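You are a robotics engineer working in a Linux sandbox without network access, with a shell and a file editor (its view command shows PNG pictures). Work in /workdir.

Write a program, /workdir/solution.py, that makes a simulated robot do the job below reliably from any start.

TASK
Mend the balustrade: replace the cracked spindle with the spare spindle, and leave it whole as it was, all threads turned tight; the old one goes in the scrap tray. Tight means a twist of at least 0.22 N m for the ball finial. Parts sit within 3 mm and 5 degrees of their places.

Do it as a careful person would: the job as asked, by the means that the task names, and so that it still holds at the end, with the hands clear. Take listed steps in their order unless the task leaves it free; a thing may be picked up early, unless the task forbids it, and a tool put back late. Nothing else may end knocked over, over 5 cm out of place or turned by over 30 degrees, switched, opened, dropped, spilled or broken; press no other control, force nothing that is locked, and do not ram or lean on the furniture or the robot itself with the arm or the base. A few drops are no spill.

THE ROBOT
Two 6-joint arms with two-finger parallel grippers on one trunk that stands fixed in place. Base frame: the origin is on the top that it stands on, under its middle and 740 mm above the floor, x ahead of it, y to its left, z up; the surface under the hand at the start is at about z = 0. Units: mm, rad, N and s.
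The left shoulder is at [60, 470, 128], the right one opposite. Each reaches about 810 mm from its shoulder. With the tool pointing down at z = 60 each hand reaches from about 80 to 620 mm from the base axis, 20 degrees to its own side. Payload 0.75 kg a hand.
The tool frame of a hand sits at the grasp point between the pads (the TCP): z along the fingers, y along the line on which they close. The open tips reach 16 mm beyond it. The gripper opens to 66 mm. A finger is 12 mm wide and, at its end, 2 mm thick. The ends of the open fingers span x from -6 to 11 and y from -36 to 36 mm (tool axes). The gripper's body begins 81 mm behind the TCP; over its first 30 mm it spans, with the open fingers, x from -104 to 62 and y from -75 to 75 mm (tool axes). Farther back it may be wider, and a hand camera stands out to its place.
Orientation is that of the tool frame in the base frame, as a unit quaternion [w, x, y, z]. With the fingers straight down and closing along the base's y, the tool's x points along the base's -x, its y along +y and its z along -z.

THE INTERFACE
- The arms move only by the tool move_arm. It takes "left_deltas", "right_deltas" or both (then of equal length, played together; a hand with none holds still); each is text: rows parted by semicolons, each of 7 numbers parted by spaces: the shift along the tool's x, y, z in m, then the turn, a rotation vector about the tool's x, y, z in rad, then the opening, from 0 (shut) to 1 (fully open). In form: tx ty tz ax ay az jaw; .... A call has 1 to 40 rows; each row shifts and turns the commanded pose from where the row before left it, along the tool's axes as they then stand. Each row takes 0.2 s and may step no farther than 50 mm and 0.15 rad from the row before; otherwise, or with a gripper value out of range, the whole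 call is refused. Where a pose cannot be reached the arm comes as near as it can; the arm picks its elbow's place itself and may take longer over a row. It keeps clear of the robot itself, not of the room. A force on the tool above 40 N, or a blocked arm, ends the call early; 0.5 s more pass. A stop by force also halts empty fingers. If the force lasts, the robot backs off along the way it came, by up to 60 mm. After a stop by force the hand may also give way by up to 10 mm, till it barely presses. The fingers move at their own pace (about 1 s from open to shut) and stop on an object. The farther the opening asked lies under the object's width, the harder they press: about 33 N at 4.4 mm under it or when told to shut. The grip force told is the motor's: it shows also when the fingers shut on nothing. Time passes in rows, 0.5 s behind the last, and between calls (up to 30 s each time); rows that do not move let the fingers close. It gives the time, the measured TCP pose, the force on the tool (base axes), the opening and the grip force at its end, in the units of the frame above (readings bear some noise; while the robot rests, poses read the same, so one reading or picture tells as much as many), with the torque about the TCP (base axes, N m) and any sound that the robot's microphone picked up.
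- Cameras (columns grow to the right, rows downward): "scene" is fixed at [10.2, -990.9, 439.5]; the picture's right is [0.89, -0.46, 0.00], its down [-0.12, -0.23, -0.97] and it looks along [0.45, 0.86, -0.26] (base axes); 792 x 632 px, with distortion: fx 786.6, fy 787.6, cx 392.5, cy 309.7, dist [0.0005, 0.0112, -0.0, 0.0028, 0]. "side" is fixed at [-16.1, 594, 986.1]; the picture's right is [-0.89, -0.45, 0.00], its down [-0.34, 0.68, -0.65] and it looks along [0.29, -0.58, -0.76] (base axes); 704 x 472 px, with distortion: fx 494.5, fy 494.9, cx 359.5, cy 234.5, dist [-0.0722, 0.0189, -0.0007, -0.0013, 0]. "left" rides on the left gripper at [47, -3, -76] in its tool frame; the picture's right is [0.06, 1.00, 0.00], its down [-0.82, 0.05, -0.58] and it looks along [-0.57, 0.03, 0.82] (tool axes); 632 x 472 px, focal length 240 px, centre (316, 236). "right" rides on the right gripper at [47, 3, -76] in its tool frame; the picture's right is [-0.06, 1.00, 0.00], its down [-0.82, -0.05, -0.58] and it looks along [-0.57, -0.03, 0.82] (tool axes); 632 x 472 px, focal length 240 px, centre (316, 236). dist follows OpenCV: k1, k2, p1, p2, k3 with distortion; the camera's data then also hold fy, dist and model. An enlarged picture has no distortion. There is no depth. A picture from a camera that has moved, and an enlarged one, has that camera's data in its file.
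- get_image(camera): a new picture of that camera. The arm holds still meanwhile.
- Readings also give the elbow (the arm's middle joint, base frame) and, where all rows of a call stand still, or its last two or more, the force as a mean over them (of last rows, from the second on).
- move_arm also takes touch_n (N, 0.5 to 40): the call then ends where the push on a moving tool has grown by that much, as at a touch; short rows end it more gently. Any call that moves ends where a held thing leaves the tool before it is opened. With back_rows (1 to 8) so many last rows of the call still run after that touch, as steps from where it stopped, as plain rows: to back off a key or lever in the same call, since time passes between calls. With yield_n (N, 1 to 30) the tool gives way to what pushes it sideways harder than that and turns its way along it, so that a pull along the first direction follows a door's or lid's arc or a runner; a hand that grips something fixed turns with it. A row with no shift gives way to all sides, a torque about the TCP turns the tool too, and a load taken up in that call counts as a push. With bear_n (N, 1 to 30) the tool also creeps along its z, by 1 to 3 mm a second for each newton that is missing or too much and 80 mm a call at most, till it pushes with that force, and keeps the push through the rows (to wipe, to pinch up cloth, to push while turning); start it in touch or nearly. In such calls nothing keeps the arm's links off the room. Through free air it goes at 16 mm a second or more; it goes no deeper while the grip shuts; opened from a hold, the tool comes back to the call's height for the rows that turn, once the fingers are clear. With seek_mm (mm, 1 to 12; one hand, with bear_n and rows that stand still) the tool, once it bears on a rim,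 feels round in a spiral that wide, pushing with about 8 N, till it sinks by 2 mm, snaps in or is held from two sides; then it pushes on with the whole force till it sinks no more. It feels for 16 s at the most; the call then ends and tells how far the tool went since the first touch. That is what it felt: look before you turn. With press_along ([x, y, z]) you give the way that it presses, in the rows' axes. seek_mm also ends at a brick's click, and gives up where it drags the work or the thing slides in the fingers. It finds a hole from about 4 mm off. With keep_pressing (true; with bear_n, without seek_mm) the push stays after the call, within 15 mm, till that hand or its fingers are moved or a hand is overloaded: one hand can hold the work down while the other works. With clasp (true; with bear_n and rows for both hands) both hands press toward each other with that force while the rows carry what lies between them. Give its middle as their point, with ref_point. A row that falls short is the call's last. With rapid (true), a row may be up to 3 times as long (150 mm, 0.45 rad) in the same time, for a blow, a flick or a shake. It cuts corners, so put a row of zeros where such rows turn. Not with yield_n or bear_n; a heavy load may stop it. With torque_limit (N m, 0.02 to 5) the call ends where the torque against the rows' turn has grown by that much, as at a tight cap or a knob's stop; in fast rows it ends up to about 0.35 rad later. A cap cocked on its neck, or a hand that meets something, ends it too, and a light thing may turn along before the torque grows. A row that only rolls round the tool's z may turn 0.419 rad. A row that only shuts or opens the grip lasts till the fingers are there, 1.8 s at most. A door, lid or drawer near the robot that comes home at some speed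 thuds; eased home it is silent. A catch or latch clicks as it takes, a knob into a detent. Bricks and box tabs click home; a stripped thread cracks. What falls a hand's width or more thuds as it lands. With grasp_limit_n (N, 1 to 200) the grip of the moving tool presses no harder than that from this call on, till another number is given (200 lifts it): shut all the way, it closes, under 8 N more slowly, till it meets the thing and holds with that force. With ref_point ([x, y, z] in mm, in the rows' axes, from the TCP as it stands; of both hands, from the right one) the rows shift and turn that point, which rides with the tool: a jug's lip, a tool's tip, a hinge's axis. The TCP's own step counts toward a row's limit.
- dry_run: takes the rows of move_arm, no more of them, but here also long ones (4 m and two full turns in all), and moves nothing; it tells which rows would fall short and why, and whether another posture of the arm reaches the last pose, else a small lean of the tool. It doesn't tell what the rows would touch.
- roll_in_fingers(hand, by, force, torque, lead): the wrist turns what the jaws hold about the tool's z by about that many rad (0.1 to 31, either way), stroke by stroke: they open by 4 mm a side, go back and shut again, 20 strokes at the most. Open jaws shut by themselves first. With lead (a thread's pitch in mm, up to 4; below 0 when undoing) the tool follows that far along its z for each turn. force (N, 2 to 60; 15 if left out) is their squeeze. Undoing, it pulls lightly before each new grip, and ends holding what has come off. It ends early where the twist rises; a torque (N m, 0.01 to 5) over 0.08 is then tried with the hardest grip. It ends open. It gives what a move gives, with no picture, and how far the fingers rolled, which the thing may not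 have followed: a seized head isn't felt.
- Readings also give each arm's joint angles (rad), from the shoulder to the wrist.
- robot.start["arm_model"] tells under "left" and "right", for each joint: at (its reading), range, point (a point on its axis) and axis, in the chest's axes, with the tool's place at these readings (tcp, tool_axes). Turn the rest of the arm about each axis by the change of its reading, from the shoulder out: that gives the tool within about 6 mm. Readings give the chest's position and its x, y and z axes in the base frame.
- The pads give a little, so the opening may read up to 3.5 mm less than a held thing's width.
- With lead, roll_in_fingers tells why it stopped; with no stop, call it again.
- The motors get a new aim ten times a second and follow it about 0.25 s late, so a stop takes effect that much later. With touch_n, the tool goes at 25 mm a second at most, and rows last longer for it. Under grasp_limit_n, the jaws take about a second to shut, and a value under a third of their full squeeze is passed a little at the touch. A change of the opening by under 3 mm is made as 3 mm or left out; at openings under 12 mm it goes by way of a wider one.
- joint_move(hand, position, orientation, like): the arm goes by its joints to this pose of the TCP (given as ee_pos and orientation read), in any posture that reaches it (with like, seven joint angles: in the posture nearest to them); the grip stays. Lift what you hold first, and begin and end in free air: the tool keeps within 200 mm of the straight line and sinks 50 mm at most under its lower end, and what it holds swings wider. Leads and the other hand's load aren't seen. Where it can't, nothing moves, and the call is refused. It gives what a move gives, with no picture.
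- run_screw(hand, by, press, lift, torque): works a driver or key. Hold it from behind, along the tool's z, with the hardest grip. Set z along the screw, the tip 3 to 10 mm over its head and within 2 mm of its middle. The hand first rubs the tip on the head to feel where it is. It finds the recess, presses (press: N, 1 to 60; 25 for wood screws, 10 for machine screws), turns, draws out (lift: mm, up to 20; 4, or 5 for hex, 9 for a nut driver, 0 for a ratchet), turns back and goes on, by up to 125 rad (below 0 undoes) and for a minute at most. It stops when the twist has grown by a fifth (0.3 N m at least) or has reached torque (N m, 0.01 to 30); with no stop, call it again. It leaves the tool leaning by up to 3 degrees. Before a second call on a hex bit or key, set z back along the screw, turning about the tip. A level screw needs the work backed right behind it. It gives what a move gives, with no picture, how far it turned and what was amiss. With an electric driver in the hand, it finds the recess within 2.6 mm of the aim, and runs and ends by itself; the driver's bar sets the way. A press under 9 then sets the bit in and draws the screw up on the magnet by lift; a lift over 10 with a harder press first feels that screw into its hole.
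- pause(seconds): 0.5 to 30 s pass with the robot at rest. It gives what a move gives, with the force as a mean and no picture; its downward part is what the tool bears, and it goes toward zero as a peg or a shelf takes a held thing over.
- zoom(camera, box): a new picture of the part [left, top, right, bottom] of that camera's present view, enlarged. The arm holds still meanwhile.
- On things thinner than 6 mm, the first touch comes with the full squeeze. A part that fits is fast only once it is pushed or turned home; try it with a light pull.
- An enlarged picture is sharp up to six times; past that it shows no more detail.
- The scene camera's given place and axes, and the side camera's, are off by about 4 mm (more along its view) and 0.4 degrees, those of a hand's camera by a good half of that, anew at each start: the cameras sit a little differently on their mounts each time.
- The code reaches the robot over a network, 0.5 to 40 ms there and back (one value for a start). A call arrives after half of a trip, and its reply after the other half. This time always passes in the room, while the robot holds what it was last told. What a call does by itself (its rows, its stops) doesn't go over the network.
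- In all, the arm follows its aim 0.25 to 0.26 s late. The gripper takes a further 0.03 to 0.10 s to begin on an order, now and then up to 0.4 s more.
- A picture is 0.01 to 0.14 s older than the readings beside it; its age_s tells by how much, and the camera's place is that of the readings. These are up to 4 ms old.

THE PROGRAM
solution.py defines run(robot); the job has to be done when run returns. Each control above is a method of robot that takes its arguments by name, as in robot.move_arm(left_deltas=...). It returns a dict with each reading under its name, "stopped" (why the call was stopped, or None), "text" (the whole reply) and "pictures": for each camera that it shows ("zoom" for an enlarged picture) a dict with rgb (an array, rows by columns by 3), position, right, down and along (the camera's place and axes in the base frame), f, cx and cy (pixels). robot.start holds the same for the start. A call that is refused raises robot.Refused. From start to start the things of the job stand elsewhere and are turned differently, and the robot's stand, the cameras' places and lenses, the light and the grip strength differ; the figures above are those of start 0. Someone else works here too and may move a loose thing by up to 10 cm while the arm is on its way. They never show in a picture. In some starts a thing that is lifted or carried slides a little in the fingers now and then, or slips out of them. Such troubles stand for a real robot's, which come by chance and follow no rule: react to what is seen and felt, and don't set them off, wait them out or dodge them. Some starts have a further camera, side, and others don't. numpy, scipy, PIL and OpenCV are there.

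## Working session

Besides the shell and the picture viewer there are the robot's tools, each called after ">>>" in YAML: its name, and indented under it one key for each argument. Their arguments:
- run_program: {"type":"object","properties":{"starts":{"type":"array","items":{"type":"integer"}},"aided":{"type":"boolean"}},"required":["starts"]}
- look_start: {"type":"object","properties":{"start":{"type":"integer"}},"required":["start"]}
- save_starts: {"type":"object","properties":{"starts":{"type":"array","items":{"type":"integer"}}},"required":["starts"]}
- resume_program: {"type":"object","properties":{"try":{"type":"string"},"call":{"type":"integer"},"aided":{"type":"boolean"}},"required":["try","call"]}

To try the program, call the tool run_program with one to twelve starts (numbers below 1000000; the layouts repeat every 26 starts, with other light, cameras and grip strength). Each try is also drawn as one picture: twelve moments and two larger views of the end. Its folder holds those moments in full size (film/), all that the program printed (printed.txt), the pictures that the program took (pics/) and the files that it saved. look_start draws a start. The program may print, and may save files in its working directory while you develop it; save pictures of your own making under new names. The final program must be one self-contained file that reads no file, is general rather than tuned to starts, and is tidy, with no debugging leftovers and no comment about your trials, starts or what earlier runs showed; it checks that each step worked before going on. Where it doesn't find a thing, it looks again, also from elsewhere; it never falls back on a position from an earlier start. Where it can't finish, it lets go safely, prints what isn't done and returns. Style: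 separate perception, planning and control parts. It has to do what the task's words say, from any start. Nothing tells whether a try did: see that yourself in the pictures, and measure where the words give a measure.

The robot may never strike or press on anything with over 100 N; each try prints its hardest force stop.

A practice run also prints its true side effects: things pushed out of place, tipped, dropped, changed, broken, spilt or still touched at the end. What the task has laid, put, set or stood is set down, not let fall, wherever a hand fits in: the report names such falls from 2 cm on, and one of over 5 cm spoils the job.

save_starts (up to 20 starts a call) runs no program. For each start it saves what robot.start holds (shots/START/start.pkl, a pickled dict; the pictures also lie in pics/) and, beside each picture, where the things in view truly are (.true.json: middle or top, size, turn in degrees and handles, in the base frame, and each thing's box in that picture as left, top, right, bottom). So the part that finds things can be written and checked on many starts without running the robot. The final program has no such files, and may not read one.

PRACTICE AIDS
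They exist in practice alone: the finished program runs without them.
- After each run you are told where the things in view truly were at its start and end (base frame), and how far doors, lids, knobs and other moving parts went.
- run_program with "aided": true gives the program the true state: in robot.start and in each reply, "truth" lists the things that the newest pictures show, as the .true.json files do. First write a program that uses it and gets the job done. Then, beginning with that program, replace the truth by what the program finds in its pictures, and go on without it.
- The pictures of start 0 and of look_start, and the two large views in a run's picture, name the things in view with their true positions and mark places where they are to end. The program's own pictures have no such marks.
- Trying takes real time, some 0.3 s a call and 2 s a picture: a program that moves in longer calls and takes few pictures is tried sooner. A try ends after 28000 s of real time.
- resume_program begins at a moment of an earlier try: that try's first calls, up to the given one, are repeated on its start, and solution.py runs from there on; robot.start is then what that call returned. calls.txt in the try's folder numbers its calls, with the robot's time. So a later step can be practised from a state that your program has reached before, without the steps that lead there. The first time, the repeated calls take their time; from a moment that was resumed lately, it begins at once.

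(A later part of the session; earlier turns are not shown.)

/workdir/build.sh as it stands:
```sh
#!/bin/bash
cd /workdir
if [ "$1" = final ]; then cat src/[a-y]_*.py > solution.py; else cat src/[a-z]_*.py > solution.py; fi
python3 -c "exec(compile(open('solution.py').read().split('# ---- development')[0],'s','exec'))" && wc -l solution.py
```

>>> run_program:
  starts: [2052,2053,2054,2055,2056,2057,2058,2059,2060,2061]

```text
start 2052: the program ran to its end; ended at 1253 s after 675 calls; force stops 0; side effects: none; picture: runs/021_start2052/film.png
truly, at the start (base frame, mm): spindle middle [235.0, 87.0, 71.0], turned -90.0 degrees; spindle middle [235.0, 29.0, 71.0], turned -90.0 degrees; spare spindle middle [356.0, -246.0, 75.0], turned -113.0 degrees; spindle middle [235.0, -87.0, 71.0], turned -90.0 degrees; top rail middle [235.0, 0.0, 130.0], turned -90.0 degrees; ball finial middle [235.0, 145.0, 159.0], turned -90.0 degrees; ball finial middle [235.0, -145.0, 159.0], turned -90.0 degrees; cracked spindle middle [235.0, -29.0, 71.0], turned -90.0 degrees; gallery scrap top [235.0, 345.0, 4.0], turned -90.0 degrees; drilled block middle [356.0, -246.0, 13.0], turned -113.0 degrees; scrap tray middle [235.0, 345.0, 18.0], turned -90.0 degrees
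truly, at the end (base frame, mm): spindle middle [235.0, 87.0, 71.0], turned -90.0 degrees; spindle middle [235.0, 29.0, 71.0], turned -90.0 degrees; spare spindle middle [235.0, -29.0, 71.0], turned -61.0 degrees; spindle middle [235.0, -87.0, 71.0], turned -90.0 degrees; top rail middle [235.0, -1.0, 130.0], turned -90.0 degrees; ball finial middle [235.0, 145.0, 159.0], turned -141.0 degrees; ball finial middle [235.0, -145.0, 160.0], turned 137.0 degrees; cracked spindle middle [234.0, 325.0, 14.0], turned -3.0 degrees; gallery scrap top [235.0, 344.0, 4.0], turned -90.0 degrees; scrap tray middle [235.0, 344.0, 18.0], turned -90.0 degrees; drilled block middle [356.0, -246.0, 13.0], turned -113.0 degrees; leaflet middle [601.0, -353.0, 133.0], turned -108.0 degrees

start 2053: the program ran to its end; ended at 1280 s after 713 calls; force stops 0; side effects: none; picture: runs/021_start2053/film.png
truly, at the start (base frame, mm): spindle middle [135.0, -13.0, 71.0], turned -90.0 degrees; spindle middle [135.0, -71.0, 71.0], turned -90.0 degrees; spare spindle middle [209.0, -430.0, 75.0], turned -103.0 degrees; spindle middle [135.0, -187.0, 71.0], turned -90.0 degrees; top rail middle [135.0, -100.0, 130.0], turned -90.0 degrees; ball finial middle [135.0, 45.0, 159.0], turned -90.0 degrees; ball finial middle [135.0, -245.0, 159.0], turned -90.0 degrees; cracked spindle middle [135.0, -129.0, 71.0], turned -90.0 degrees; gallery scrap top [135.0, 245.0, 4.0], turned -90.0 degrees; leaflet middle [458.0, -339.0, 133.0], turned -72.0 degrees; drilled block middle [209.0, -430.0, 13.0], turned -103.0 degrees; scrap tray middle [135.0, 245.0, 18.0], turned -90.0 degrees
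truly, at the end (base frame, mm): spindle middle [135.0, -13.0, 71.0], turned -90.0 degrees; spindle middle [135.0, -71.0, 71.0], turned -90.0 degrees; spare spindle middle [135.0, -129.0, 71.0], turned -27.0 degrees; spindle middle [135.0, -187.0, 71.0], turned -90.0 degrees; top rail middle [136.0, -100.0, 130.0], turned -90.0 degrees; ball finial middle [135.0, 45.0, 159.0], turned 91.0 degrees; ball finial middle [135.0, -245.0, 160.0], turned 132.0 degrees; cracked spindle middle [135.0, 262.0, 14.0], turned 177.0 degrees; gallery scrap top [135.0, 245.0, 4.0], turned -90.0 degrees; drilled block middle [209.0, -430.0, 13.0], turned -103.0 degrees; leaflet middle [458.0, -339.0, 133.0], turned -72.0 degrees; scrap tray middle [135.0, 245.0, 18.0], turned -90.0 degrees

start 2054: the program ran to its end; ended at 775 s after 455 calls; force stops 0; side effects: none; picture: runs/021_start2054/film.png
truly, at the start (base frame, mm): spindle middle [285.0, -13.0, 71.0], turned -90.0 degrees; spindle middle [285.0, -71.0, 71.0], turned -90.0 degrees; spare spindle middle [375.0, -353.0, 75.0], turned -71.0 degrees; spindle middle [285.0, -187.0, 71.0], turned -90.0 degrees; top rail middle [285.0, -100.0, 130.0], turned -90.0 degrees; ball finial middle [285.0, 45.0, 159.0], turned -90.0 degrees; ball finial middle [285.0, -245.0, 159.0], turned -90.0 degrees; cracked spindle middle [285.0, -129.0, 71.0], turned -90.0 degrees; gallery scrap top [285.0, 245.0, 4.0], turned -90.0 degrees; drilled block middle [375.0, -353.0, 13.0], turned -71.0 degrees; scrap tray middle [285.0, 245.0, 18.0], turned -90.0 degrees; leaflet middle [616.0, -407.0, 133.0], turned -102.0 degrees
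truly, at the end (base frame, mm): spindle middle [285.0, -13.0, 71.0], turned -90.0 degrees; spindle middle [285.0, -67.0, 72.0], turned -90.0 degrees; spare spindle middle [285.0, -104.0, 74.0], turned -14.0 degrees; spindle middle [285.0, -187.0, 71.0], turned -90.0 degrees; top rail middle [158.0, -110.0, 8.0], turned -90.0 degrees; ball finial middle [428.0, 112.0, 22.0], turned -14.0 degrees; ball finial middle [438.0, -207.0, 22.0], turned -14.0 degrees; cracked spindle middle [285.0, 251.0, 14.0], turned -3.0 degrees; gallery scrap top [285.0, 244.0, 4.0], turned -90.0 degrees; drilled block middle [374.0, -353.0, 13.0], turned -71.0 degrees; scrap tray middle [285.0, 244.0, 18.0], turned -90.0 degrees; leaflet middle [616.0, -407.0, 133.0], turned -102.0 degrees
Not done: fit the spare spindle, as the spare spindle is not where it was.
Not done: the later steps, so the balustrade is not mended.

start 2055: the program ran to its end; ended at 1269 s after 704 calls; force stops 0; side effects: none; picture: runs/021_start2055/film.png
truly, at the start (base frame, mm): spindle middle [235.0, -13.0, 71.0], turned -90.0 degrees; spindle middle [235.0, -71.0, 71.0], turned -90.0 degrees; spare spindle middle [266.0, -418.0, 75.0], turned -51.0 degrees; spindle middle [235.0, -187.0, 71.0], turned -90.0 degrees; top rail middle [235.0, -100.0, 130.0], turned -90.0 degrees; ball finial middle [235.0, 45.0, 159.0], turned -90.0 degrees; ball finial middle [235.0, -245.0, 159.0], turned -90.0 degrees; cracked spindle middle [235.0, -129.0, 71.0], turned -90.0 degrees; gallery scrap top [235.0, 245.0, 4.0], turned -90.0 degrees; drilled block middle [266.0, -418.0, 13.0], turned -51.0 degrees; leaflet middle [599.0, -423.0, 133.0], turned -94.0 degrees; scrap tray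 middle [235.0, 245.0, 18.0], turned -90.0 degrees
truly, at the end (base frame, mm): spindle middle [235.0, -13.0, 71.0], turned -90.0 degrees; spindle middle [235.0, -71.0, 71.0], turned -90.0 degrees; spare spindle middle [235.0, -129.0, 71.0], turned 17.0 degrees; spindle middle [235.0, -187.0, 71.0], turned -90.0 degrees; top rail middle [235.0, -100.0, 130.0], turned -90.0 degrees; ball finial middle [235.0, 45.0, 159.0], turned -112.0 degrees; ball finial middle [235.0, -245.0, 160.0], turned 82.0 degrees; cracked spindle middle [236.0, 252.0, 14.0], turned -3.0 degrees; gallery scrap top [235.0, 245.0, 4.0], turned -90.0 degrees; drilled block middle [265.0, -418.0, 13.0], turned -51.0 degrees; scrap tray middle [235.0, 245.0, 18.0], turned -90.0 degrees; leaflet middle [599.0, -423.0, 133.0], turned -94.0 degrees

start 2056: the program ran to its end; ended at 1230 s after 670 calls; force stops 0; side effects: none; picture: runs/021_start2056/film.png
truly, at the start (base frame, mm): spindle middle [285.0, -13.0, 71.0], turned -90.0 degrees; spindle middle [285.0, -71.0, 71.0], turned -90.0 degrees; spare spindle middle [321.0, -404.0, 75.0], turned -120.0 degrees; spindle middle [285.0, -187.0, 71.0], turned -90.0 degrees; top rail middle [285.0, -100.0, 130.0], turned -90.0 degrees; ball finial middle [285.0, 45.0, 159.0], turned -90.0 degrees; ball finial middle [285.0, -245.0, 159.0], turned -90.0 degrees; cracked spindle middle [285.0, -129.0, 71.0], turned -90.0 degrees; gallery scrap top [285.0, 245.0, 4.0], turned -90.0 degrees; drilled block middle [321.0, -404.0, 13.0], turned -120.0 degrees; scrap tray middle [285.0, 245.0, 18.0], turned -90.0 degrees; leaflet middle [527.0, -413.0, 133.0], turned -87.0 degrees
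truly, at the end (base frame, mm): spindle middle [285.0, -13.0, 71.0], turned -90.0 degrees; spindle middle [285.0, -71.0, 71.0], turned -90.0 degrees; spare spindle middle [285.0, -129.0, 71.0], turned -44.0 degrees; spindle middle [285.0, -187.0, 71.0], turned -90.0 degrees; top rail middle [284.0, -99.0, 130.0], turned -90.0 degrees; ball finial middle [285.0, 45.0, 159.0], turned -4.0 degrees; ball finial middle [285.0, -245.0, 160.0], turned 180.0 degrees; cracked spindle middle [290.0, 250.0, 14.0], turned -3.0 degrees; gallery scrap top [290.0, 245.0, 4.0], turned -91.0 degrees; drilled block middle [321.0, -404.0, 13.0], turned -120.0 degrees; scrap tray middle [290.0, 245.0, 18.0], turned -91.0 degrees; leaflet middle [527.0, -413.0, 133.0], turned -87.0 degrees

start 2057: the program ran to its end; ended at 1200 s after 679 calls; force stops 0; side effects: none; picture: runs/021_start2057/film.png
truly, at the start (base frame, mm): spindle middle [285.0, 87.0, 71.0], turned -90.0 degrees; spindle middle [285.0, 29.0, 71.0], turned -90.0 degrees; spare spindle middle [348.0, -303.0, 75.0], turned -123.0 degrees; spindle middle [285.0, -87.0, 71.0], turned -90.0 degrees; top rail middle [285.0, 0.0, 130.0], turned -90.0 degrees; ball finial middle [285.0, 145.0, 159.0], turned -90.0 degrees; ball finial middle [285.0, -145.0, 159.0], turned -90.0 degrees; cracked spindle middle [285.0, -29.0, 71.0], turned -90.0 degrees; gallery scrap top [285.0, 345.0, 4.0], turned -90.0 degrees; drilled block middle [348.0, -303.0, 13.0], turned -123.0 degrees; scrap tray middle [285.0, 345.0, 18.0], turned -90.0 degrees
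truly, at the end (base frame, mm): spindle middle [285.0, 87.0, 71.0], turned -90.0 degrees; spindle middle [285.0, 29.0, 71.0], turned -90.0 degrees; spare spindle middle [285.0, -30.0, 71.0], turned -75.0 degrees; spindle middle [285.0, -87.0, 71.0], turned -90.0 degrees; top rail middle [285.0, -1.0, 130.0], turned -90.0 degrees; ball finial middle [285.0, 145.0, 159.0], turned 95.0 degrees; ball finial middle [285.0, -145.0, 160.0], turned 136.0 degrees; cracked spindle middle [283.0, 350.0, 14.0], turned -2.0 degrees; gallery scrap top [285.0, 345.0, 4.0], turned -90.0 degrees; scrap tray middle [285.0, 345.0, 18.0], turned -90.0 degrees; drilled block middle [349.0, -303.0, 13.0], turned -123.0 degrees

start 2058: the program ran to its end; ended at 1205 s after 661 calls; force stops 0; side effects: none; picture: runs/021_start2058/film.png
truly, at the start (base frame, mm): spindle middle [285.0, 37.0, 71.0], turned -90.0 degrees; spindle middle [285.0, -21.0, 71.0], turned -90.0 degrees; spare spindle middle [374.0, -324.0, 75.0], turned -103.0 degrees; spindle middle [285.0, -137.0, 71.0], turned -90.0 degrees; top rail middle [285.0, -50.0, 130.0], turned -90.0 degrees; ball finial middle [285.0, 95.0, 159.0], turned -90.0 degrees; ball finial middle [285.0, -195.0, 159.0], turned -90.0 degrees; cracked spindle middle [285.0, -79.0, 71.0], turned -90.0 degrees; gallery scrap top [285.0, 295.0, 4.0], turned -90.0 degrees; drilled block middle [374.0, -324.0, 13.0], turned -103.0 degrees; scrap tray middle [285.0, 295.0, 18.0], turned -90.0 degrees
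truly, at the end (base frame, mm): spindle middle [285.0, 37.0, 71.0], turned -90.0 degrees; spindle middle [285.0, -21.0, 71.0], turned -90.0 degrees; spare spindle middle [285.0, -79.0, 71.0], turned -40.0 degrees; spindle middle [285.0, -137.0, 71.0], turned -90.0 degrees; top rail middle [286.0, -50.0, 130.0], turned -90.0 degrees; ball finial middle [285.0, 95.0, 159.0], turned 102.0 degrees; ball finial middle [285.0, -195.0, 159.0], turned 133.0 degrees; cracked spindle middle [283.0, 301.0, 14.0], turned -3.0 degrees; gallery scrap top [285.0, 295.0, 4.0], turned -90.0 degrees; scrap tray middle [285.0, 295.0, 18.0], turned -90.0 degrees; drilled block middle [374.0, -324.0, 13.0], turned -103.0 degrees

start 2059: the program ran to its end; ended at 1223 s after 673 calls; force stops 0; side effects: none; picture: runs/021_start2059/film.png
truly, at the start (base frame, mm): spindle middle [235.0, -13.0, 71.0], turned -90.0 degrees; spindle middle [235.0, -71.0, 71.0], turned -90.0 degrees; spare spindle middle [252.0, -414.0, 75.0], turned -121.0 degrees; spindle middle [235.0, -187.0, 71.0], turned -90.0 degrees; top rail middle [235.0, -100.0, 130.0], turned -90.0 degrees; ball finial middle [235.0, 45.0, 159.0], turned -90.0 degrees; ball finial middle [235.0, -245.0, 159.0], turned -90.0 degrees; cracked spindle middle [235.0, -129.0, 71.0], turned -90.0 degrees; gallery scrap top [235.0, 245.0, 4.0], turned -90.0 degrees; drilled block middle [252.0, -414.0, 13.0], turned -121.0 degrees; scrap tray middle [235.0, 245.0, 18.0], turned -90.0 degrees; leaflet middle [526.0, -368.0, 133.0], turned -71.0 degrees
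truly, at the end (base frame, mm): spindle middle [235.0, -13.0, 71.0], turned -90.0 degrees; spindle middle [235.0, -71.0, 71.0], turned -90.0 degrees; spare spindle middle [235.0, -129.0, 71.0], turned -45.0 degrees; spindle middle [235.0, -187.0, 71.0], turned -90.0 degrees; top rail middle [235.0, -100.0, 130.0], turned -90.0 degrees; ball finial middle [235.0, 45.0, 159.0], turned 87.0 degrees; ball finial middle [235.0, -245.0, 160.0], turned 128.0 degrees; cracked spindle middle [235.0, 251.0, 14.0], turned -3.0 degrees; gallery scrap top [235.0, 244.0, 4.0], turned -90.0 degrees; drilled block middle [252.0, -414.0, 13.0], turned -121.0 degrees; scrap tray middle [235.0, 244.0, 18.0], turned -90.0 degrees; leaflet middle [526.0, -368.0, 133.0], turned -71.0 degrees

start 2060: the program ran to its end; ended at 1269 s after 702 calls; force stops 0; side effects: none; picture: runs/021_start2060/film.png
truly, at the start (base frame, mm): spindle middle [235.0, 37.0, 71.0], turned -90.0 degrees; spindle middle [235.0, -21.0, 71.0], turned -90.0 degrees; spare spindle middle [319.0, -319.0, 75.0], turned -86.0 degrees; spindle middle [235.0, -137.0, 71.0], turned -90.0 degrees; top rail middle [235.0, -50.0, 130.0], turned -90.0 degrees; ball finial middle [235.0, 95.0, 159.0], turned -90.0 degrees; ball finial middle [235.0, -195.0, 159.0], turned -90.0 degrees; cracked spindle middle [235.0, -79.0, 71.0], turned -90.0 degrees; gallery scrap top [235.0, 295.0, 4.0], turned -90.0 degrees; drilled block middle [319.0, -319.0, 13.0], turned -86.0 degrees; scrap tray middle [235.0, 295.0, 18.0], turned -90.0 degrees; leaflet middle [551.0, -441.0, 133.0], turned -75.0 degrees
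truly, at the end (base frame, mm): spindle middle [235.0, 37.0, 71.0], turned -90.0 degrees; spindle middle [235.0, -21.0, 71.0], turned -90.0 degrees; spare spindle middle [235.0, -79.0, 71.0], turned -30.0 degrees; spindle middle [235.0, -137.0, 71.0], turned -90.0 degrees; top rail middle [235.0, -51.0, 130.0], turned -90.0 degrees; ball finial middle [235.0, 95.0, 159.0], turned -154.0 degrees; ball finial middle [235.0, -195.0, 160.0], turned 131.0 degrees; cracked spindle middle [236.0, 275.0, 14.0], turned -3.0 degrees; gallery scrap top [235.0, 295.0, 4.0], turned -90.0 degrees; scrap tray middle [235.0, 295.0, 18.0], turned -90.0 degrees; drilled block middle [319.0, -319.0, 13.0], turned -86.0 degrees; leaflet middle [551.0, -441.0, 133.0], turned -75.0 degrees

start 2061: the program ran to its end; ended at 1300 s after 730 calls; force stops 0; side effects: none; picture: runs/021_start2061/film.png
truly, at the start (base frame, mm): spindle middle [285.0, -13.0, 71.0], turned -90.0 degrees; spindle middle [285.0, -71.0, 71.0], turned -90.0 degrees; spare spindle middle [285.0, -386.0, 75.0], turned -116.0 degrees; spindle middle [285.0, -187.0, 71.0], turned -90.0 degrees; top rail middle [285.0, -100.0, 130.0], turned -90.0 degrees; ball finial middle [285.0, 45.0, 159.0], turned -90.0 degrees; ball finial middle [285.0, -245.0, 159.0], turned -90.0 degrees; cracked spindle middle [285.0, -129.0, 71.0], turned -90.0 degrees; gallery scrap top [285.0, 245.0, 4.0], turned -90.0 degrees; drilled block middle [285.0, -386.0, 13.0], turned -116.0 degrees; scrap tray middle [285.0, 245.0, 18.0], turned -90.0 degrees; leaflet middle [531.0, -394.0, 133.0], turned -83.0 degrees
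truly, at the end (base frame, mm): spindle middle [285.0, -13.0, 71.0], turned -90.0 degrees; spindle middle [285.0, -71.0, 71.0], turned -90.0 degrees; spare spindle middle [285.0, -129.0, 71.0], turned -46.0 degrees; spindle middle [285.0, -187.0, 71.0], turned -90.0 degrees; top rail middle [285.0, -100.0, 130.0], turned -90.0 degrees; ball finial middle [285.0, 45.0, 159.0], turned 90.0 degrees; ball finial middle [285.0, -245.0, 160.0], turned -164.0 degrees; cracked spindle middle [284.0, 251.0, 14.0], turned -2.0 degrees; gallery scrap top [284.0, 245.0, 4.0], turned -90.0 degrees; drilled block middle [285.0, -386.0, 13.0], turned -116.0 degrees; scrap tray middle [284.0, 245.0, 18.0], turned -90.0 degrees; leaflet middle [531.0, -394.0, 133.0], turned -83.0 degrees
```

View /workdir/runs/021_start2054/film.png

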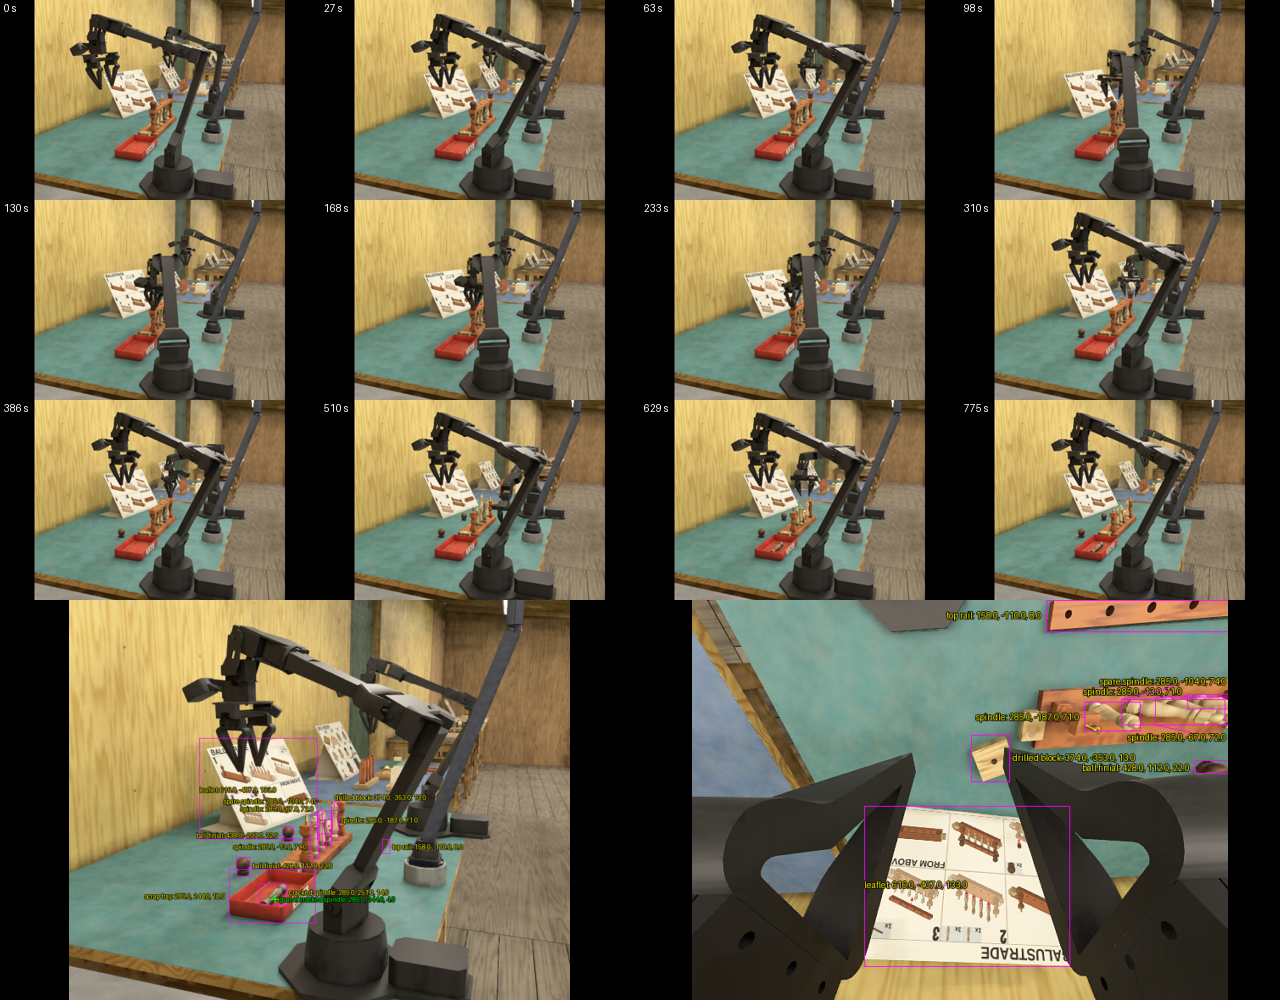

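```bash
cd /workdir && ls runs/021_start2054 runs/021_start2054/pics | head -30; ls runs/021_start2054/pics | wc -l; sed -n 370,460p runs/021_start2054/calls.txt | cut -c1-170
```

```text
runs/021_start2054:
calls.txt
film
film.png
pics
printed.txt
solution.py

runs/021_start2054/pics:
000_left.json
000_left.png
000_right.json
000_right.png
000_scene.json
000_scene.png
000_side.json
000_side.png
003_left.json
003_left.png
006_left.json
006_left.png
008_left.json
008_left.png
010_left.json
010_left.png
013_left.json
013_left.png
016_left.json
016_left.png
021_right.json
116
370 635.8 s move_arm
371 639.9 s move_arm
372 640.6 s move_arm
373 641.9 s move_arm
374 641.9 s get_image
375 643.1 s move_arm
376 643.8 s move_arm
377 644.5 s move_arm
378 645.2 s move_arm
379 646.0 s move_arm
380 647.7 s move_arm
381 649.4 s move_arm
382 650.5 s move_arm
383 652.0 s move_arm
384 654.9 s move_arm
385 656.4 s move_arm
386 656.4 s get_image
387 659.2 s move_arm
388 661.7 s move_arm
389 663.0 s move_arm
390 663.7 s move_arm
391 663.7 s get_image
392 665.2 s move_arm
393 665.9 s move_arm
394 666.6 s move_arm
395 667.3 s move_arm
396 668.0 s move_arm
397 669.7 s move_arm
398 671.5 s move_arm
399 672.6 s move_arm
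400 674.1 s move_arm
401 675.3 s move_arm
402 676.6 s move_arm
403 678.0 s move_arm
404 678.0 s get_image
405 680.4 s move_arm
406 688.1 s move_arm
407 688.8 s move_arm
408 690.2 s move_arm
409 690.2 s get_image
410 691.4 s move_arm
411 692.9 s move_arm
412 700.5 s move_arm
413 701.8 s move_arm
414 701.8 s get_image
415 706.4 s move_arm
416 710.6 s move_arm
417 711.4 s move_arm
418 712.5 s move_arm
419 712.5 s get_image
420 715.1 s move_arm
421 716.2 s move_arm
422 716.2 s get_image
423 720.8 s move_arm
424 721.5 s move_arm
425 724.9 s move_arm
426 725.6 s move_arm
427 726.7 s move_arm
428 726.8 s get_image
429 729.4 s move_arm
430 733.6 s move_arm
431 734.4 s move_arm
432 735.1 s move_arm
433 735.1 s get_image
434 736.4 s move_arm
435 737.9 s move_arm
436 740.6 s move_arm
437 742.4 s move_arm
438 742.4 s get_image
439 745.2 s move_arm
440 748.4 s move_arm
441 749.3 s move_arm
442 749.3 s get_image
443 750.6 s move_arm
444 752.1 s move_arm
445 753.9 s move_arm
446 755.4 s move_arm
447 755.4 s get_image
448 758.2 s move_arm
449 761.5 s move_arm
450 766.2 s move_arm
451 768.1 s move_arm
452 768.1 s get_image
453 769.4 s move_arm
454 771.0 s move_arm
455 774.6 s move_arm
```

```bash
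cd /workdir && ls runs/021_start2054/pics/*.png | tail -22; cat mont.py; cat src/z_debug.py; cat show.sh
```

```text
runs/021_start2054/pics/357_left.png
runs/021_start2054/pics/371_left.png
runs/021_start2054/pics/374_left.png
runs/021_start2054/pics/380_right.png
runs/021_start2054/pics/384_right.png
runs/021_start2054/pics/397_right.png
runs/021_start2054/pics/404_right.png
runs/021_start2054/pics/411_right.png
runs/021_start2054/pics/416_right.png
runs/021_start2054/pics/428_right.png
runs/021_start2054/pics/434_right.png
runs/021_start2054/pics/447_right.png
runs/021_start2054/pics/452_right.png
runs/021_start2054/pics/458_right.png
runs/021_start2054/pics/463_left.png
runs/021_start2054/pics/466_left.png
runs/021_start2054/pics/472_right.png
runs/021_start2054/pics/477_right.png
runs/021_start2054/pics/483_right.png
runs/021_start2054/pics/487_right.png
runs/021_start2054/pics/492_right.png
runs/021_start2054/pics/497_right.png
import sys
from PIL import Image, ImageDraw
def mont(files,out,cols=3,w=632,h=472):
    rows=(len(files)+cols-1)//cols
    im=Image.new('RGB',(w*cols,h*rows))
    for i,f in enumerate(files):
        p=Image.open(f).convert('RGB'); p.thumbnail((w,h),Image.LANCZOS); ImageDraw.Draw(p).text((3,3),f.split('/')[-1],fill=(255,255,0)); im.paste(p,((i%cols)*w,(i//cols)*h))
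    im.save(out)
if __name__=='__main__':
    cols=int(sys.argv[2]); w=int(sys.argv[3])
    mont(sys.argv[4:],sys.argv[1],cols,w,int(w*472/632))


# ---- development only
import pickle, traceback, time as _time
np.set_printoptions(linewidth=220, suppress=True, precision=1)
_LOG = open('log.txt', 'w')
_S = dict(n=0, pics=0, truth=None, B=None, last=None)
def dbg(*a):
    print('[%d]' % _S['n'], *a, file=_LOG, flush=True)
_CPU = [(0, _time.process_time(), _time.time())]
def _f(P):
    return '%s rv%s' % (P[:3, 3], rotvec(P[:3, :3]) / DEG)
def _hp(P):
    return '%s face %.1f tilt %.1f' % (P[:3, 3], np.arctan2(-P[1, 0], -P[0, 0]) / DEG, np.arccos(min(1, -P[2, 2])) / DEG)
class _Proxy:
    def __init__(self, robot):
        self._r, self.start, self.Refused = robot, robot.start, robot.Refused
        if robot.start.get('truth'):
            _S['truth'] = robot.start['truth']
            t = [t for t in _S['truth'] if t['name'] == 'top rail']
            _S['B'] = np.array([*t[0]['centre'][:2], 0]) if t else None
    def __getattr__(self, name):
        def call(**k):
            gap = _time.process_time() - _CPU[-1][1]; gap > 5 and dbg('  CPU %.0f s, wall %.0f' % (gap, _time.time() - _CPU[-1][2]))
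            r = getattr(self._r, name)(**k); _S['n'] += 1; _CPU.append((gap, _time.process_time(), _time.time()))
            if r.get('truth'): _S['truth'] = r['truth']
            if 'time_s' in r: _S['last'] = r
            opts = {a: b for a, b in k.items() if 'deltas' not in a}
            lines = [l for l in r['text'].split('\n') if l and not l.startswith(('left', 'right', 'time_s', 'chest', 'truth', 'picture'))]
            if name not in ('move_arm', 'get_image', 'zoom') or r['stopped'] or set(opts) - {'grasp_limit_n', 'camera', 'box', 'torque_limit'} or 'sound' in r['text']:
                h = k.get('hand') or ('left' if 'left_deltas' in k else 'right')
                dbg('  CALL', name, opts, '|', ' '.join(lines)[:600], '| F', r.get(h + '_ft_force'), 'M', r.get(h + '_moment'), 'gap', r.get(h + '_finger_gap'), r.get(h + '_finger_force'))
            return r
        return call
def _truth(near=None, names=None):
    if _S['truth'] is None or _S['B'] is None: return ''
    T = [(np.array(t['centre']) - _S['B'], t) for t in _S['truth'] if 'centre' in t and (names is None or t['name'] in names)]
    if near is not None: T = sorted(T, key=lambda a: np.linalg.norm(a[0] - near))[:1]
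    return '; '.join('%s %s yaw %s tilt %s' % (t['name'], c, t.get('yaw'), t.get('tilt')) for c, t in T)
def _wrap(owner, name, after):
    fn = getattr(owner, name) if owner is not None else globals()[name]
    def w(*a, **k):
        n0 = _S['n']; out = fn(*a, **k); after(out, n0, *a, **k); return out
    if owner is None: globals()[name] = w
    else: setattr(owner, name, w)
def _overlay(view, camera, bodies, tag):
    im = view.rgb.clip(0, 255).astype('u1')[..., ::-1].copy(); im = cv2.resize(im, None, fx=2, fy=2, interpolation=cv2.INTER_CUBIC)
    try:
        o, l, p, a, w = expected_edges(view, camera, bodies); off, st = find_edges(view, p, a, w, 3)
        for q, f, s in zip(p, off, st):
            c = (0, 255, 0) if s > 0.3 and abs(f) < 1.2 else (0, 0, 255) if s > 0.3 else (255, 0, 255)
            cv2.circle(im, tuple(np.round((q * 2 + .5) * 8).astype(int)), 9, c, -1, cv2.LINE_AA, 3)
    except ValueError: pass
    cv2.imwrite('o%03d_%s.jpg' % (_S['n'], tag), im)
_SIGHTS = []
def _a_locate(out, n0, view, mount, tool, doubt, bodies):
    d = difference(out[0], tool)
    dbg('  locate', _hp(out[0]), 'corr', d[:3], d[3:] / DEG, 'n', out[2].matched, 'share %.2f' % out[2].share)
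_wrap(None, 'locate_tool', _a_locate)
def _a_look(out, n0, job, hand, *a, **k):
    _overlay(out.view, out.camera, job.parts, 'look')
    _SIGHTS.append((_S['n'], hand.side, out.view.rgb.astype('u1'), out.view.f, out.view.centre, out.camera, hand.mount, hand.gap, hand.table, _S['truth']))
_wrap(Scene, 'look', _a_look)
def _a_refine(out, n0, sights, body, others, *a, **k):
    d = difference(out[0], body.pose); c = np.vstack([s.hull() for s in body.shapes]); c = apply(out[0], (c.min(0) + c.max(0)) / 2)
    dbg('  refine', body.shapes[0].stuff, _f(out[0]), 'corr', d[:3], d[3:] / DEG, 'n', out[1].matched, 'share %.2f' % out[1].share, '| mid', c, _truth(c))
    _overlay(sights[0].view, sights[0].camera, [Body(body.shapes, out[0])] + [Body(o.shapes, o.pose, False) for o in others], 'fit_' + body.shapes[0].stuff)
_wrap(None, 'refine', _a_refine)
def _a_search(out, n0, sight, shapes, *a, **k):
    if out and out[0][0] > 0.15 and len(shapes) < 9: dbg('  search', shapes[0].stuff, ['%.2f %s %.0f' % (s, P[:3, 3], heading(P) / DEG) for s, P in out if s > 0.15])
_wrap(None, 'search', _a_search)
def _a_load(out, n0, scene, hand):
    p = hand.load; c = apply(p.pose, p.middle); d = difference(hand.grip, _S.get('grip', hand.grip))
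    dbg('  load', p.name.split()[0], _f(p.pose), 'corr', d[:3], d[3:] / DEG, 'mid', c, _truth(c)); _S['grip'] = hand.grip
_wrap(Scene, 'check_load', _a_load)
_wrap(None, 'rail_evidence', lambda out, n0, sight, pose, o: dbg('  evidence %.1f' % out, pose[:3, 3], _truth(names=['top rail'])))
_wrap(Scene, 'greyness', lambda out, n0, *a: dbg('  greyness %.2f' % out))
for _n in ('spot', 'spot_seated', 'confirm'):
    _wrap(Scene, _n, lambda out, n0, scene, sight, p, *a, _n=_n: dbg('  ' + _n, p.name, out, _f(p.pose), 'tilt %.0f mid' % (tilt(p.pose) / DEG), apply(p.pose, p.middle), _truth(apply(p.pose, p.middle))))
_wrap(Arm, 'twist', lambda out, n0, arm, *a, **k: a[0] < 0 and dbg('  twisted', a, _hp(arm.pose), _S['last'][arm.side + '_ft_force'], _S['last'][arm.side + '_moment']))
_wrap(Arm, 'set_jaws', lambda out, n0, arm, *a, **k: False and dbg('  jaws', a, k, 'gap', arm.gap, _hp(arm.pose)))
def _trace(cls, names):
    for name in names:
        def make(fn, name):
            def w(*a, **k):
                dbg('>>', name, *[getattr(x, 'side', getattr(x, 'name', '')) for x in a[1:2]])
                try: return fn(*a, **k)
                except Trouble as e: dbg('TROUBLE in', name, e); raise
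            return w
        setattr(cls, name, make(getattr(cls, name), name))
for _c in (Worker, Job):
    _trace(_c, [n for n, v in vars(_c).items() if callable(v) and not n.startswith('_') and n not in ('nearest_hands', 'employ', 'travel', 'rest', 'look_from', 'rail_hand', 'steps', 'regrip')])
_move = Arm.move
def _logged_move(arm, *poses, **k):
    try: _move(arm, *poses, **k)
    finally:
        if arm.load and k.get('pace') == 4: dbg('    mv', _f(arm.load.pose), 'F', _S['last'][arm.side + '_ft_force'], 'want z %.1f' % (poses[-1] @ arm.grip)[2, 3])
Arm.move = _logged_move
def _a_route(out, n0, room, hand, end):
    if not out: return dbg('  no route', _hp(end))
    way = [p for a, b in zip([hand.pose, *out], [*out, end]) for p in hand.line(a, b)]
    pts = np.array([apply(p, swept_points(hand.load, hand.grip)) for p in way]); a, b = room.clearances(pts)
    mid = slice(2, -2) if len(way) > 6 else slice(None)
    dbg('  route', hand.side, ' '.join(dict.fromkeys(str(P[:3, 3].round().astype(int)) for P in out)), '->', _hp(end), 'room %.0f %.0f' % (a[mid].min(), min(b[mid].min(), 99)))
    if min(a[mid].min(), b[mid].min()) < 8:
        im = np.zeros((*room.bare.shape, 3), 'u1'); im[room.bare] = (60, 90, 30); im[room.to_unknown == 0] = (0, 0, 160)
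        for k in range(len(room.LEVELS)): im[room.to_parts[k] == 0] = (50 + 40 * k,) * 3
        for p, x, y in zip(pts, a, b):
            c = room.cells(p); im[c[:, 1], c[:, 0]] = (0, 255, 255) if min(x, y) < 8 else (255, 120, 0)
        cv2.imwrite('m%03d.png' % _S['n'], cv2.resize(im[::-1], None, fx=2, fy=2, interpolation=0))
_wrap(None, 'plan_route', _a_route)
_wrap(Hand, 'comes_up', lambda out, n0, hand: out and dbg('  comes up'))
_wrap(Hand, 'take', lambda out, n0, hand, part, *a: _S.update(grip=hand.grip) or dbg('  took', part.name, 'gap', hand.gap, 'grip', _f(hand.grip), hand.roughness) if part.place[2] < 100 or part.name != 'finial' else 0)
import os, re
_m = re.search(r'start(\d+)', os.getcwd()); _START = int(_m[1]) if _m else -1
# starts 1000..1999: the hundreds give the injected drop, for practising recovery
_INJECT = {0: ('finial', 'take_off', 'risen'), 1: ('finial', 'take_off', 'half'), 2: ('finial', 'fit_finial', 'above'),
           3: ('spare', 'fit_spare', 'risen'), 4: ('spare', 'fit_spare', 'half'), 5: ('spare', 'fit_spare', 'above'),
           6: ('rail', 'take_off', 'half'), 7: ('rail', 'fit_rail', 'near'), 8: ('cracked', 'discard', 'early'),
           9: ('finial', 'fit_finial', 'near')}.get(_START // 100 - 10)
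def _drop(hand, when):
    if _INJECT and not _S.get('done') and hand.load and _INJECT == (hand.load.name.split()[0], _S.get('step'), when):
        _S['done'] = True; dbg('INJECT drop', _INJECT, _hp(hand.pose))
        hand.robot.move_arm(**{hand.side + '_deltas': '; '.join(['0 0 0 0 0 0 0.8'] * 4)}); hand.set_jaws(0)
for _n in ('take_off', 'fit_finial', 'fit_spare', 'fit_rail', 'discard'):
    def _mk(fn, _n):
        def w(*a): _S['step'] = _n; return fn(*a)
        return w
    setattr(Job, _n, _mk(getattr(Job, _n), _n))
_wrap(Hand, 'rise', lambda out, n0, hand, h: _drop(hand, 'risen'))
_wrap(Worker, 'offer', lambda out, n0, job, hand, *a: _drop(hand, 'above'))
_travel = Worker.travel
def _t(job, hand, pose, *a):
    if _INJECT and not _S.get('done') and hand.load and _INJECT[:2] == (hand.load.name.split()[0], _S.get('step')) and _INJECT[2] in ('half', 'near', 'early'):
        route = plan_route(job.scene.room_without(hand.load), hand, pose)
        way = [p for a_, b in zip([hand.pose, *route], [*route, pose]) for p in hand.line(a_, b)]
        k = int(len(way) * {'half': 0.5, 'near': 0.8, 'early': 0.1}[_INJECT[2]])
        hand.move(*way[:k + 1], pace=22); _S['done'] = True; dbg('INJECT drop', _INJECT, _hp(hand.pose))
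        hand.opening = hand.load.width + 14; hand.move(*way[k + 1:k + 6], pace=22); hand.set_jaws(0)
    return _travel(job, hand, pose, *a)
Worker.travel = _t
_run = run
def run(robot):
    try: _run(_Proxy(robot))
    except Exception:
        dbg(traceback.format_exc()); print(traceback.format_exc()[-200:])
    dbg('CPU total %.0f most %.0f' % (sum(c[0] for c in _CPU), max(c[0] for c in _CPU))); dbg('END', _truth()); cv2.imwrite('end.jpg', robot.get_image(camera='scene')['pictures']['scene']['rgb'][..., ::-1])
    pickle.dump(_SIGHTS, open('sights.pkl', 'wb'))
show () 
{ 
    awk -v a=$2 -v b=$3 '{n=substr($1,2)+0} n>=a&&n<=b' runs/$1/log.txt | grep -v -E "refine|search|locate|TROUBLE in (discard|pick|take)|>> (pick_up|recover|find)|twisted|  mv " | sed -E 's/ +/ /g; s/; the commanded pose is now the measured one//' | cut -c1-${4:-190};
    echo
}
brief () 
{ 
    awk -v a=$2 '{n=substr($1,2)+0} n>=a' runs/$1/log.txt | grep -E "INJECT|spot .* True|spot_seated .* True|confirm|took|TROUBLE in (fit|take|disc)|>> (drag|fit_|take_off|discard)|CALL.*(force|left the)" | sed -E 's/ +/ /g; s/CALL move_arm \{[^}]*\}//' | cut -c1-165 | head -$3
}
```

```bash
cd /workdir && P=runs/021_start2054/pics; python3 mont.py /tmp/m.png 3 500 $P/404_right.png $P/411_right.png $P/416_right.png $P/428_right.png $P/434_right.png $P/447_right.png $P/452_right.png $P/458_right.png $P/477_right.png; ./build.sh; md5sum solution.py
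```

```text
2213 solution.py
7c9bbc5702498fd1f7a5992e0783f81c  solution.py
```

View /tmp/m.png

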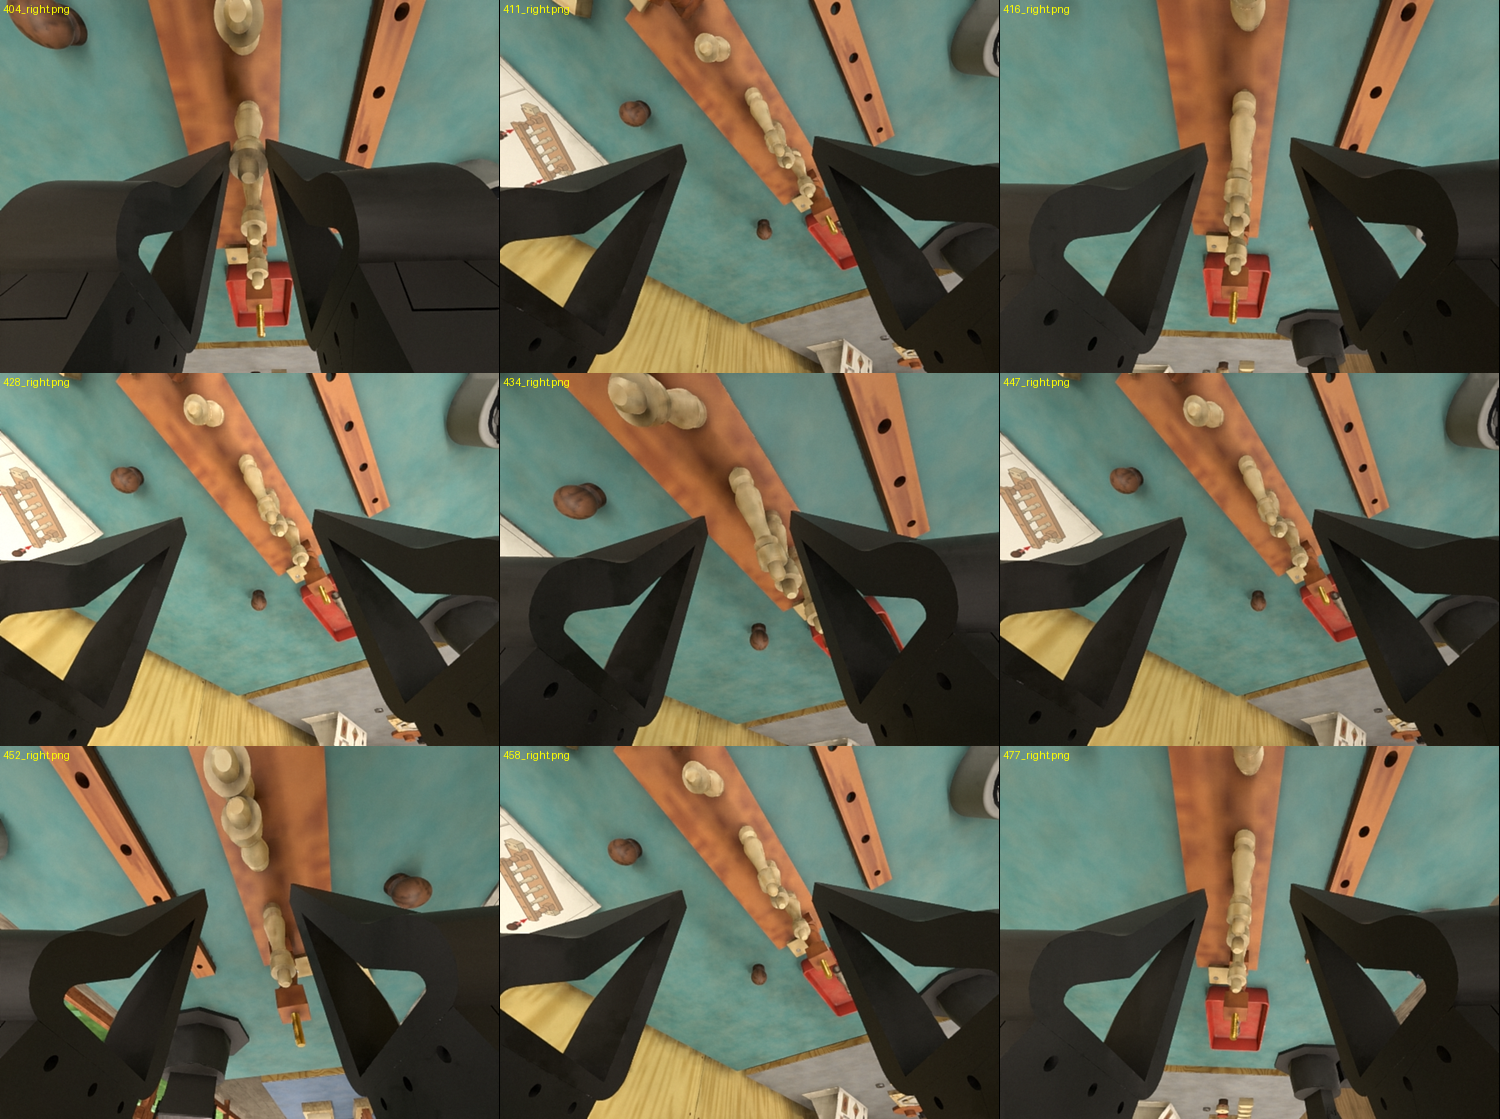

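>>> run_program:
  starts: [2054]
  aided: true

```text
start 2054: the program ran to its end; ended at 1198 s after 677 calls; force stops 0; side effects: none; picture: runs/022_start2054/film.png
truly, at the start (base frame, mm): spindle middle [285.0, -13.0, 71.0], turned -90.0 degrees; spindle middle [285.0, -71.0, 71.0], turned -90.0 degrees; spare spindle middle [375.0, -353.0, 75.0], turned -71.0 degrees; spindle middle [285.0, -187.0, 71.0], turned -90.0 degrees; top rail middle [285.0, -100.0, 130.0], turned -90.0 degrees; ball finial middle [285.0, 45.0, 159.0], turned -90.0 degrees; ball finial middle [285.0, -245.0, 159.0], turned -90.0 degrees; cracked spindle middle [285.0, -129.0, 71.0], turned -90.0 degrees; gallery scrap top [285.0, 245.0, 4.0], turned -90.0 degrees; drilled block middle [375.0, -353.0, 13.0], turned -71.0 degrees; scrap tray middle [285.0, 245.0, 18.0], turned -90.0 degrees; leaflet middle [616.0, -407.0, 133.0], turned -102.0 degrees
truly, at the end (base frame, mm): spindle middle [285.0, -13.0, 71.0], turned -90.0 degrees; spindle middle [285.0, -71.0, 71.0], turned -90.0 degrees; spare spindle middle [285.0, -129.0, 71.0], turned -2.0 degrees; spindle middle [285.0, -187.0, 71.0], turned -90.0 degrees; top rail middle [284.0, -100.0, 130.0], turned -90.0 degrees; ball finial middle [285.0, 45.0, 159.0], turned 101.0 degrees; ball finial middle [285.0, -245.0, 159.0], turned 84.0 degrees; cracked spindle middle [276.0, 252.0, 14.0], turned 0.0 degrees; gallery scrap top [277.0, 243.0, 4.0], turned -87.0 degrees; drilled block middle [374.0, -353.0, 13.0], turned -71.0 degrees; scrap tray middle [277.0, 243.0, 18.0], turned -87.0 degrees; leaflet middle [616.0, -407.0, 133.0], turned -102.0 degrees
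```

```bash
cd /workdir; cp bak/final_v1.py solution.py; sed -n 335,375p runs/021_start2054/calls.txt | cut -c1-170 | paste - - - -; P=runs/021_start2054/pics; python3 mont.py /tmp/m.png 2 800 $P/384_right.png $P/397_right.png $P/404_right.png $P/416_right.png; cat $P/404_right.json | head -c 900
```

```text
335 593.5 s move_arm	336 596.1 s move_arm	337 596.8 s move_arm	338 597.9 s move_arm
339 597.9 s get_image	340 600.0 s move_arm	341 603.0 s move_arm	342 603.9 s move_arm
343 603.9 s get_image	344 605.4 s move_arm	345 606.1 s move_arm	346 606.8 s move_arm
347 607.5 s move_arm	348 608.3 s move_arm	349 609.8 s move_arm	350 610.5 s move_arm
351 611.4 s move_arm	352 612.3 s move_arm	353 613.3 s move_arm	354 614.0 s move_arm
355 614.9 s move_arm	356 614.9 s get_image	357 617.4 s move_arm	358 618.3 s move_arm
359 621.7 s move_arm	360 623.0 s move_arm	361 623.9 s move_arm	362 624.6 s move_arm
363 624.6 s get_image	364 626.1 s move_arm	365 627.9 s move_arm	366 629.4 s move_arm
367 631.8 s move_arm	368 633.3 s move_arm	369 633.3 s get_image	370 635.8 s move_arm
371 639.9 s move_arm	372 640.6 s move_arm	373 641.9 s move_arm	374 641.9 s get_image
375 643.1 s move_arm			
{"position": [284.9, -176.4, 220.2], "right": [-0.9999, 0.0097, 0.0101], "down": [0.0137, 0.8224, 0.5687], "along": [-0.0027, 0.5688, -0.8224], "f": 239.6, "cx": 316.0, "cy": 236.0, "age_s": 0.026}
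```

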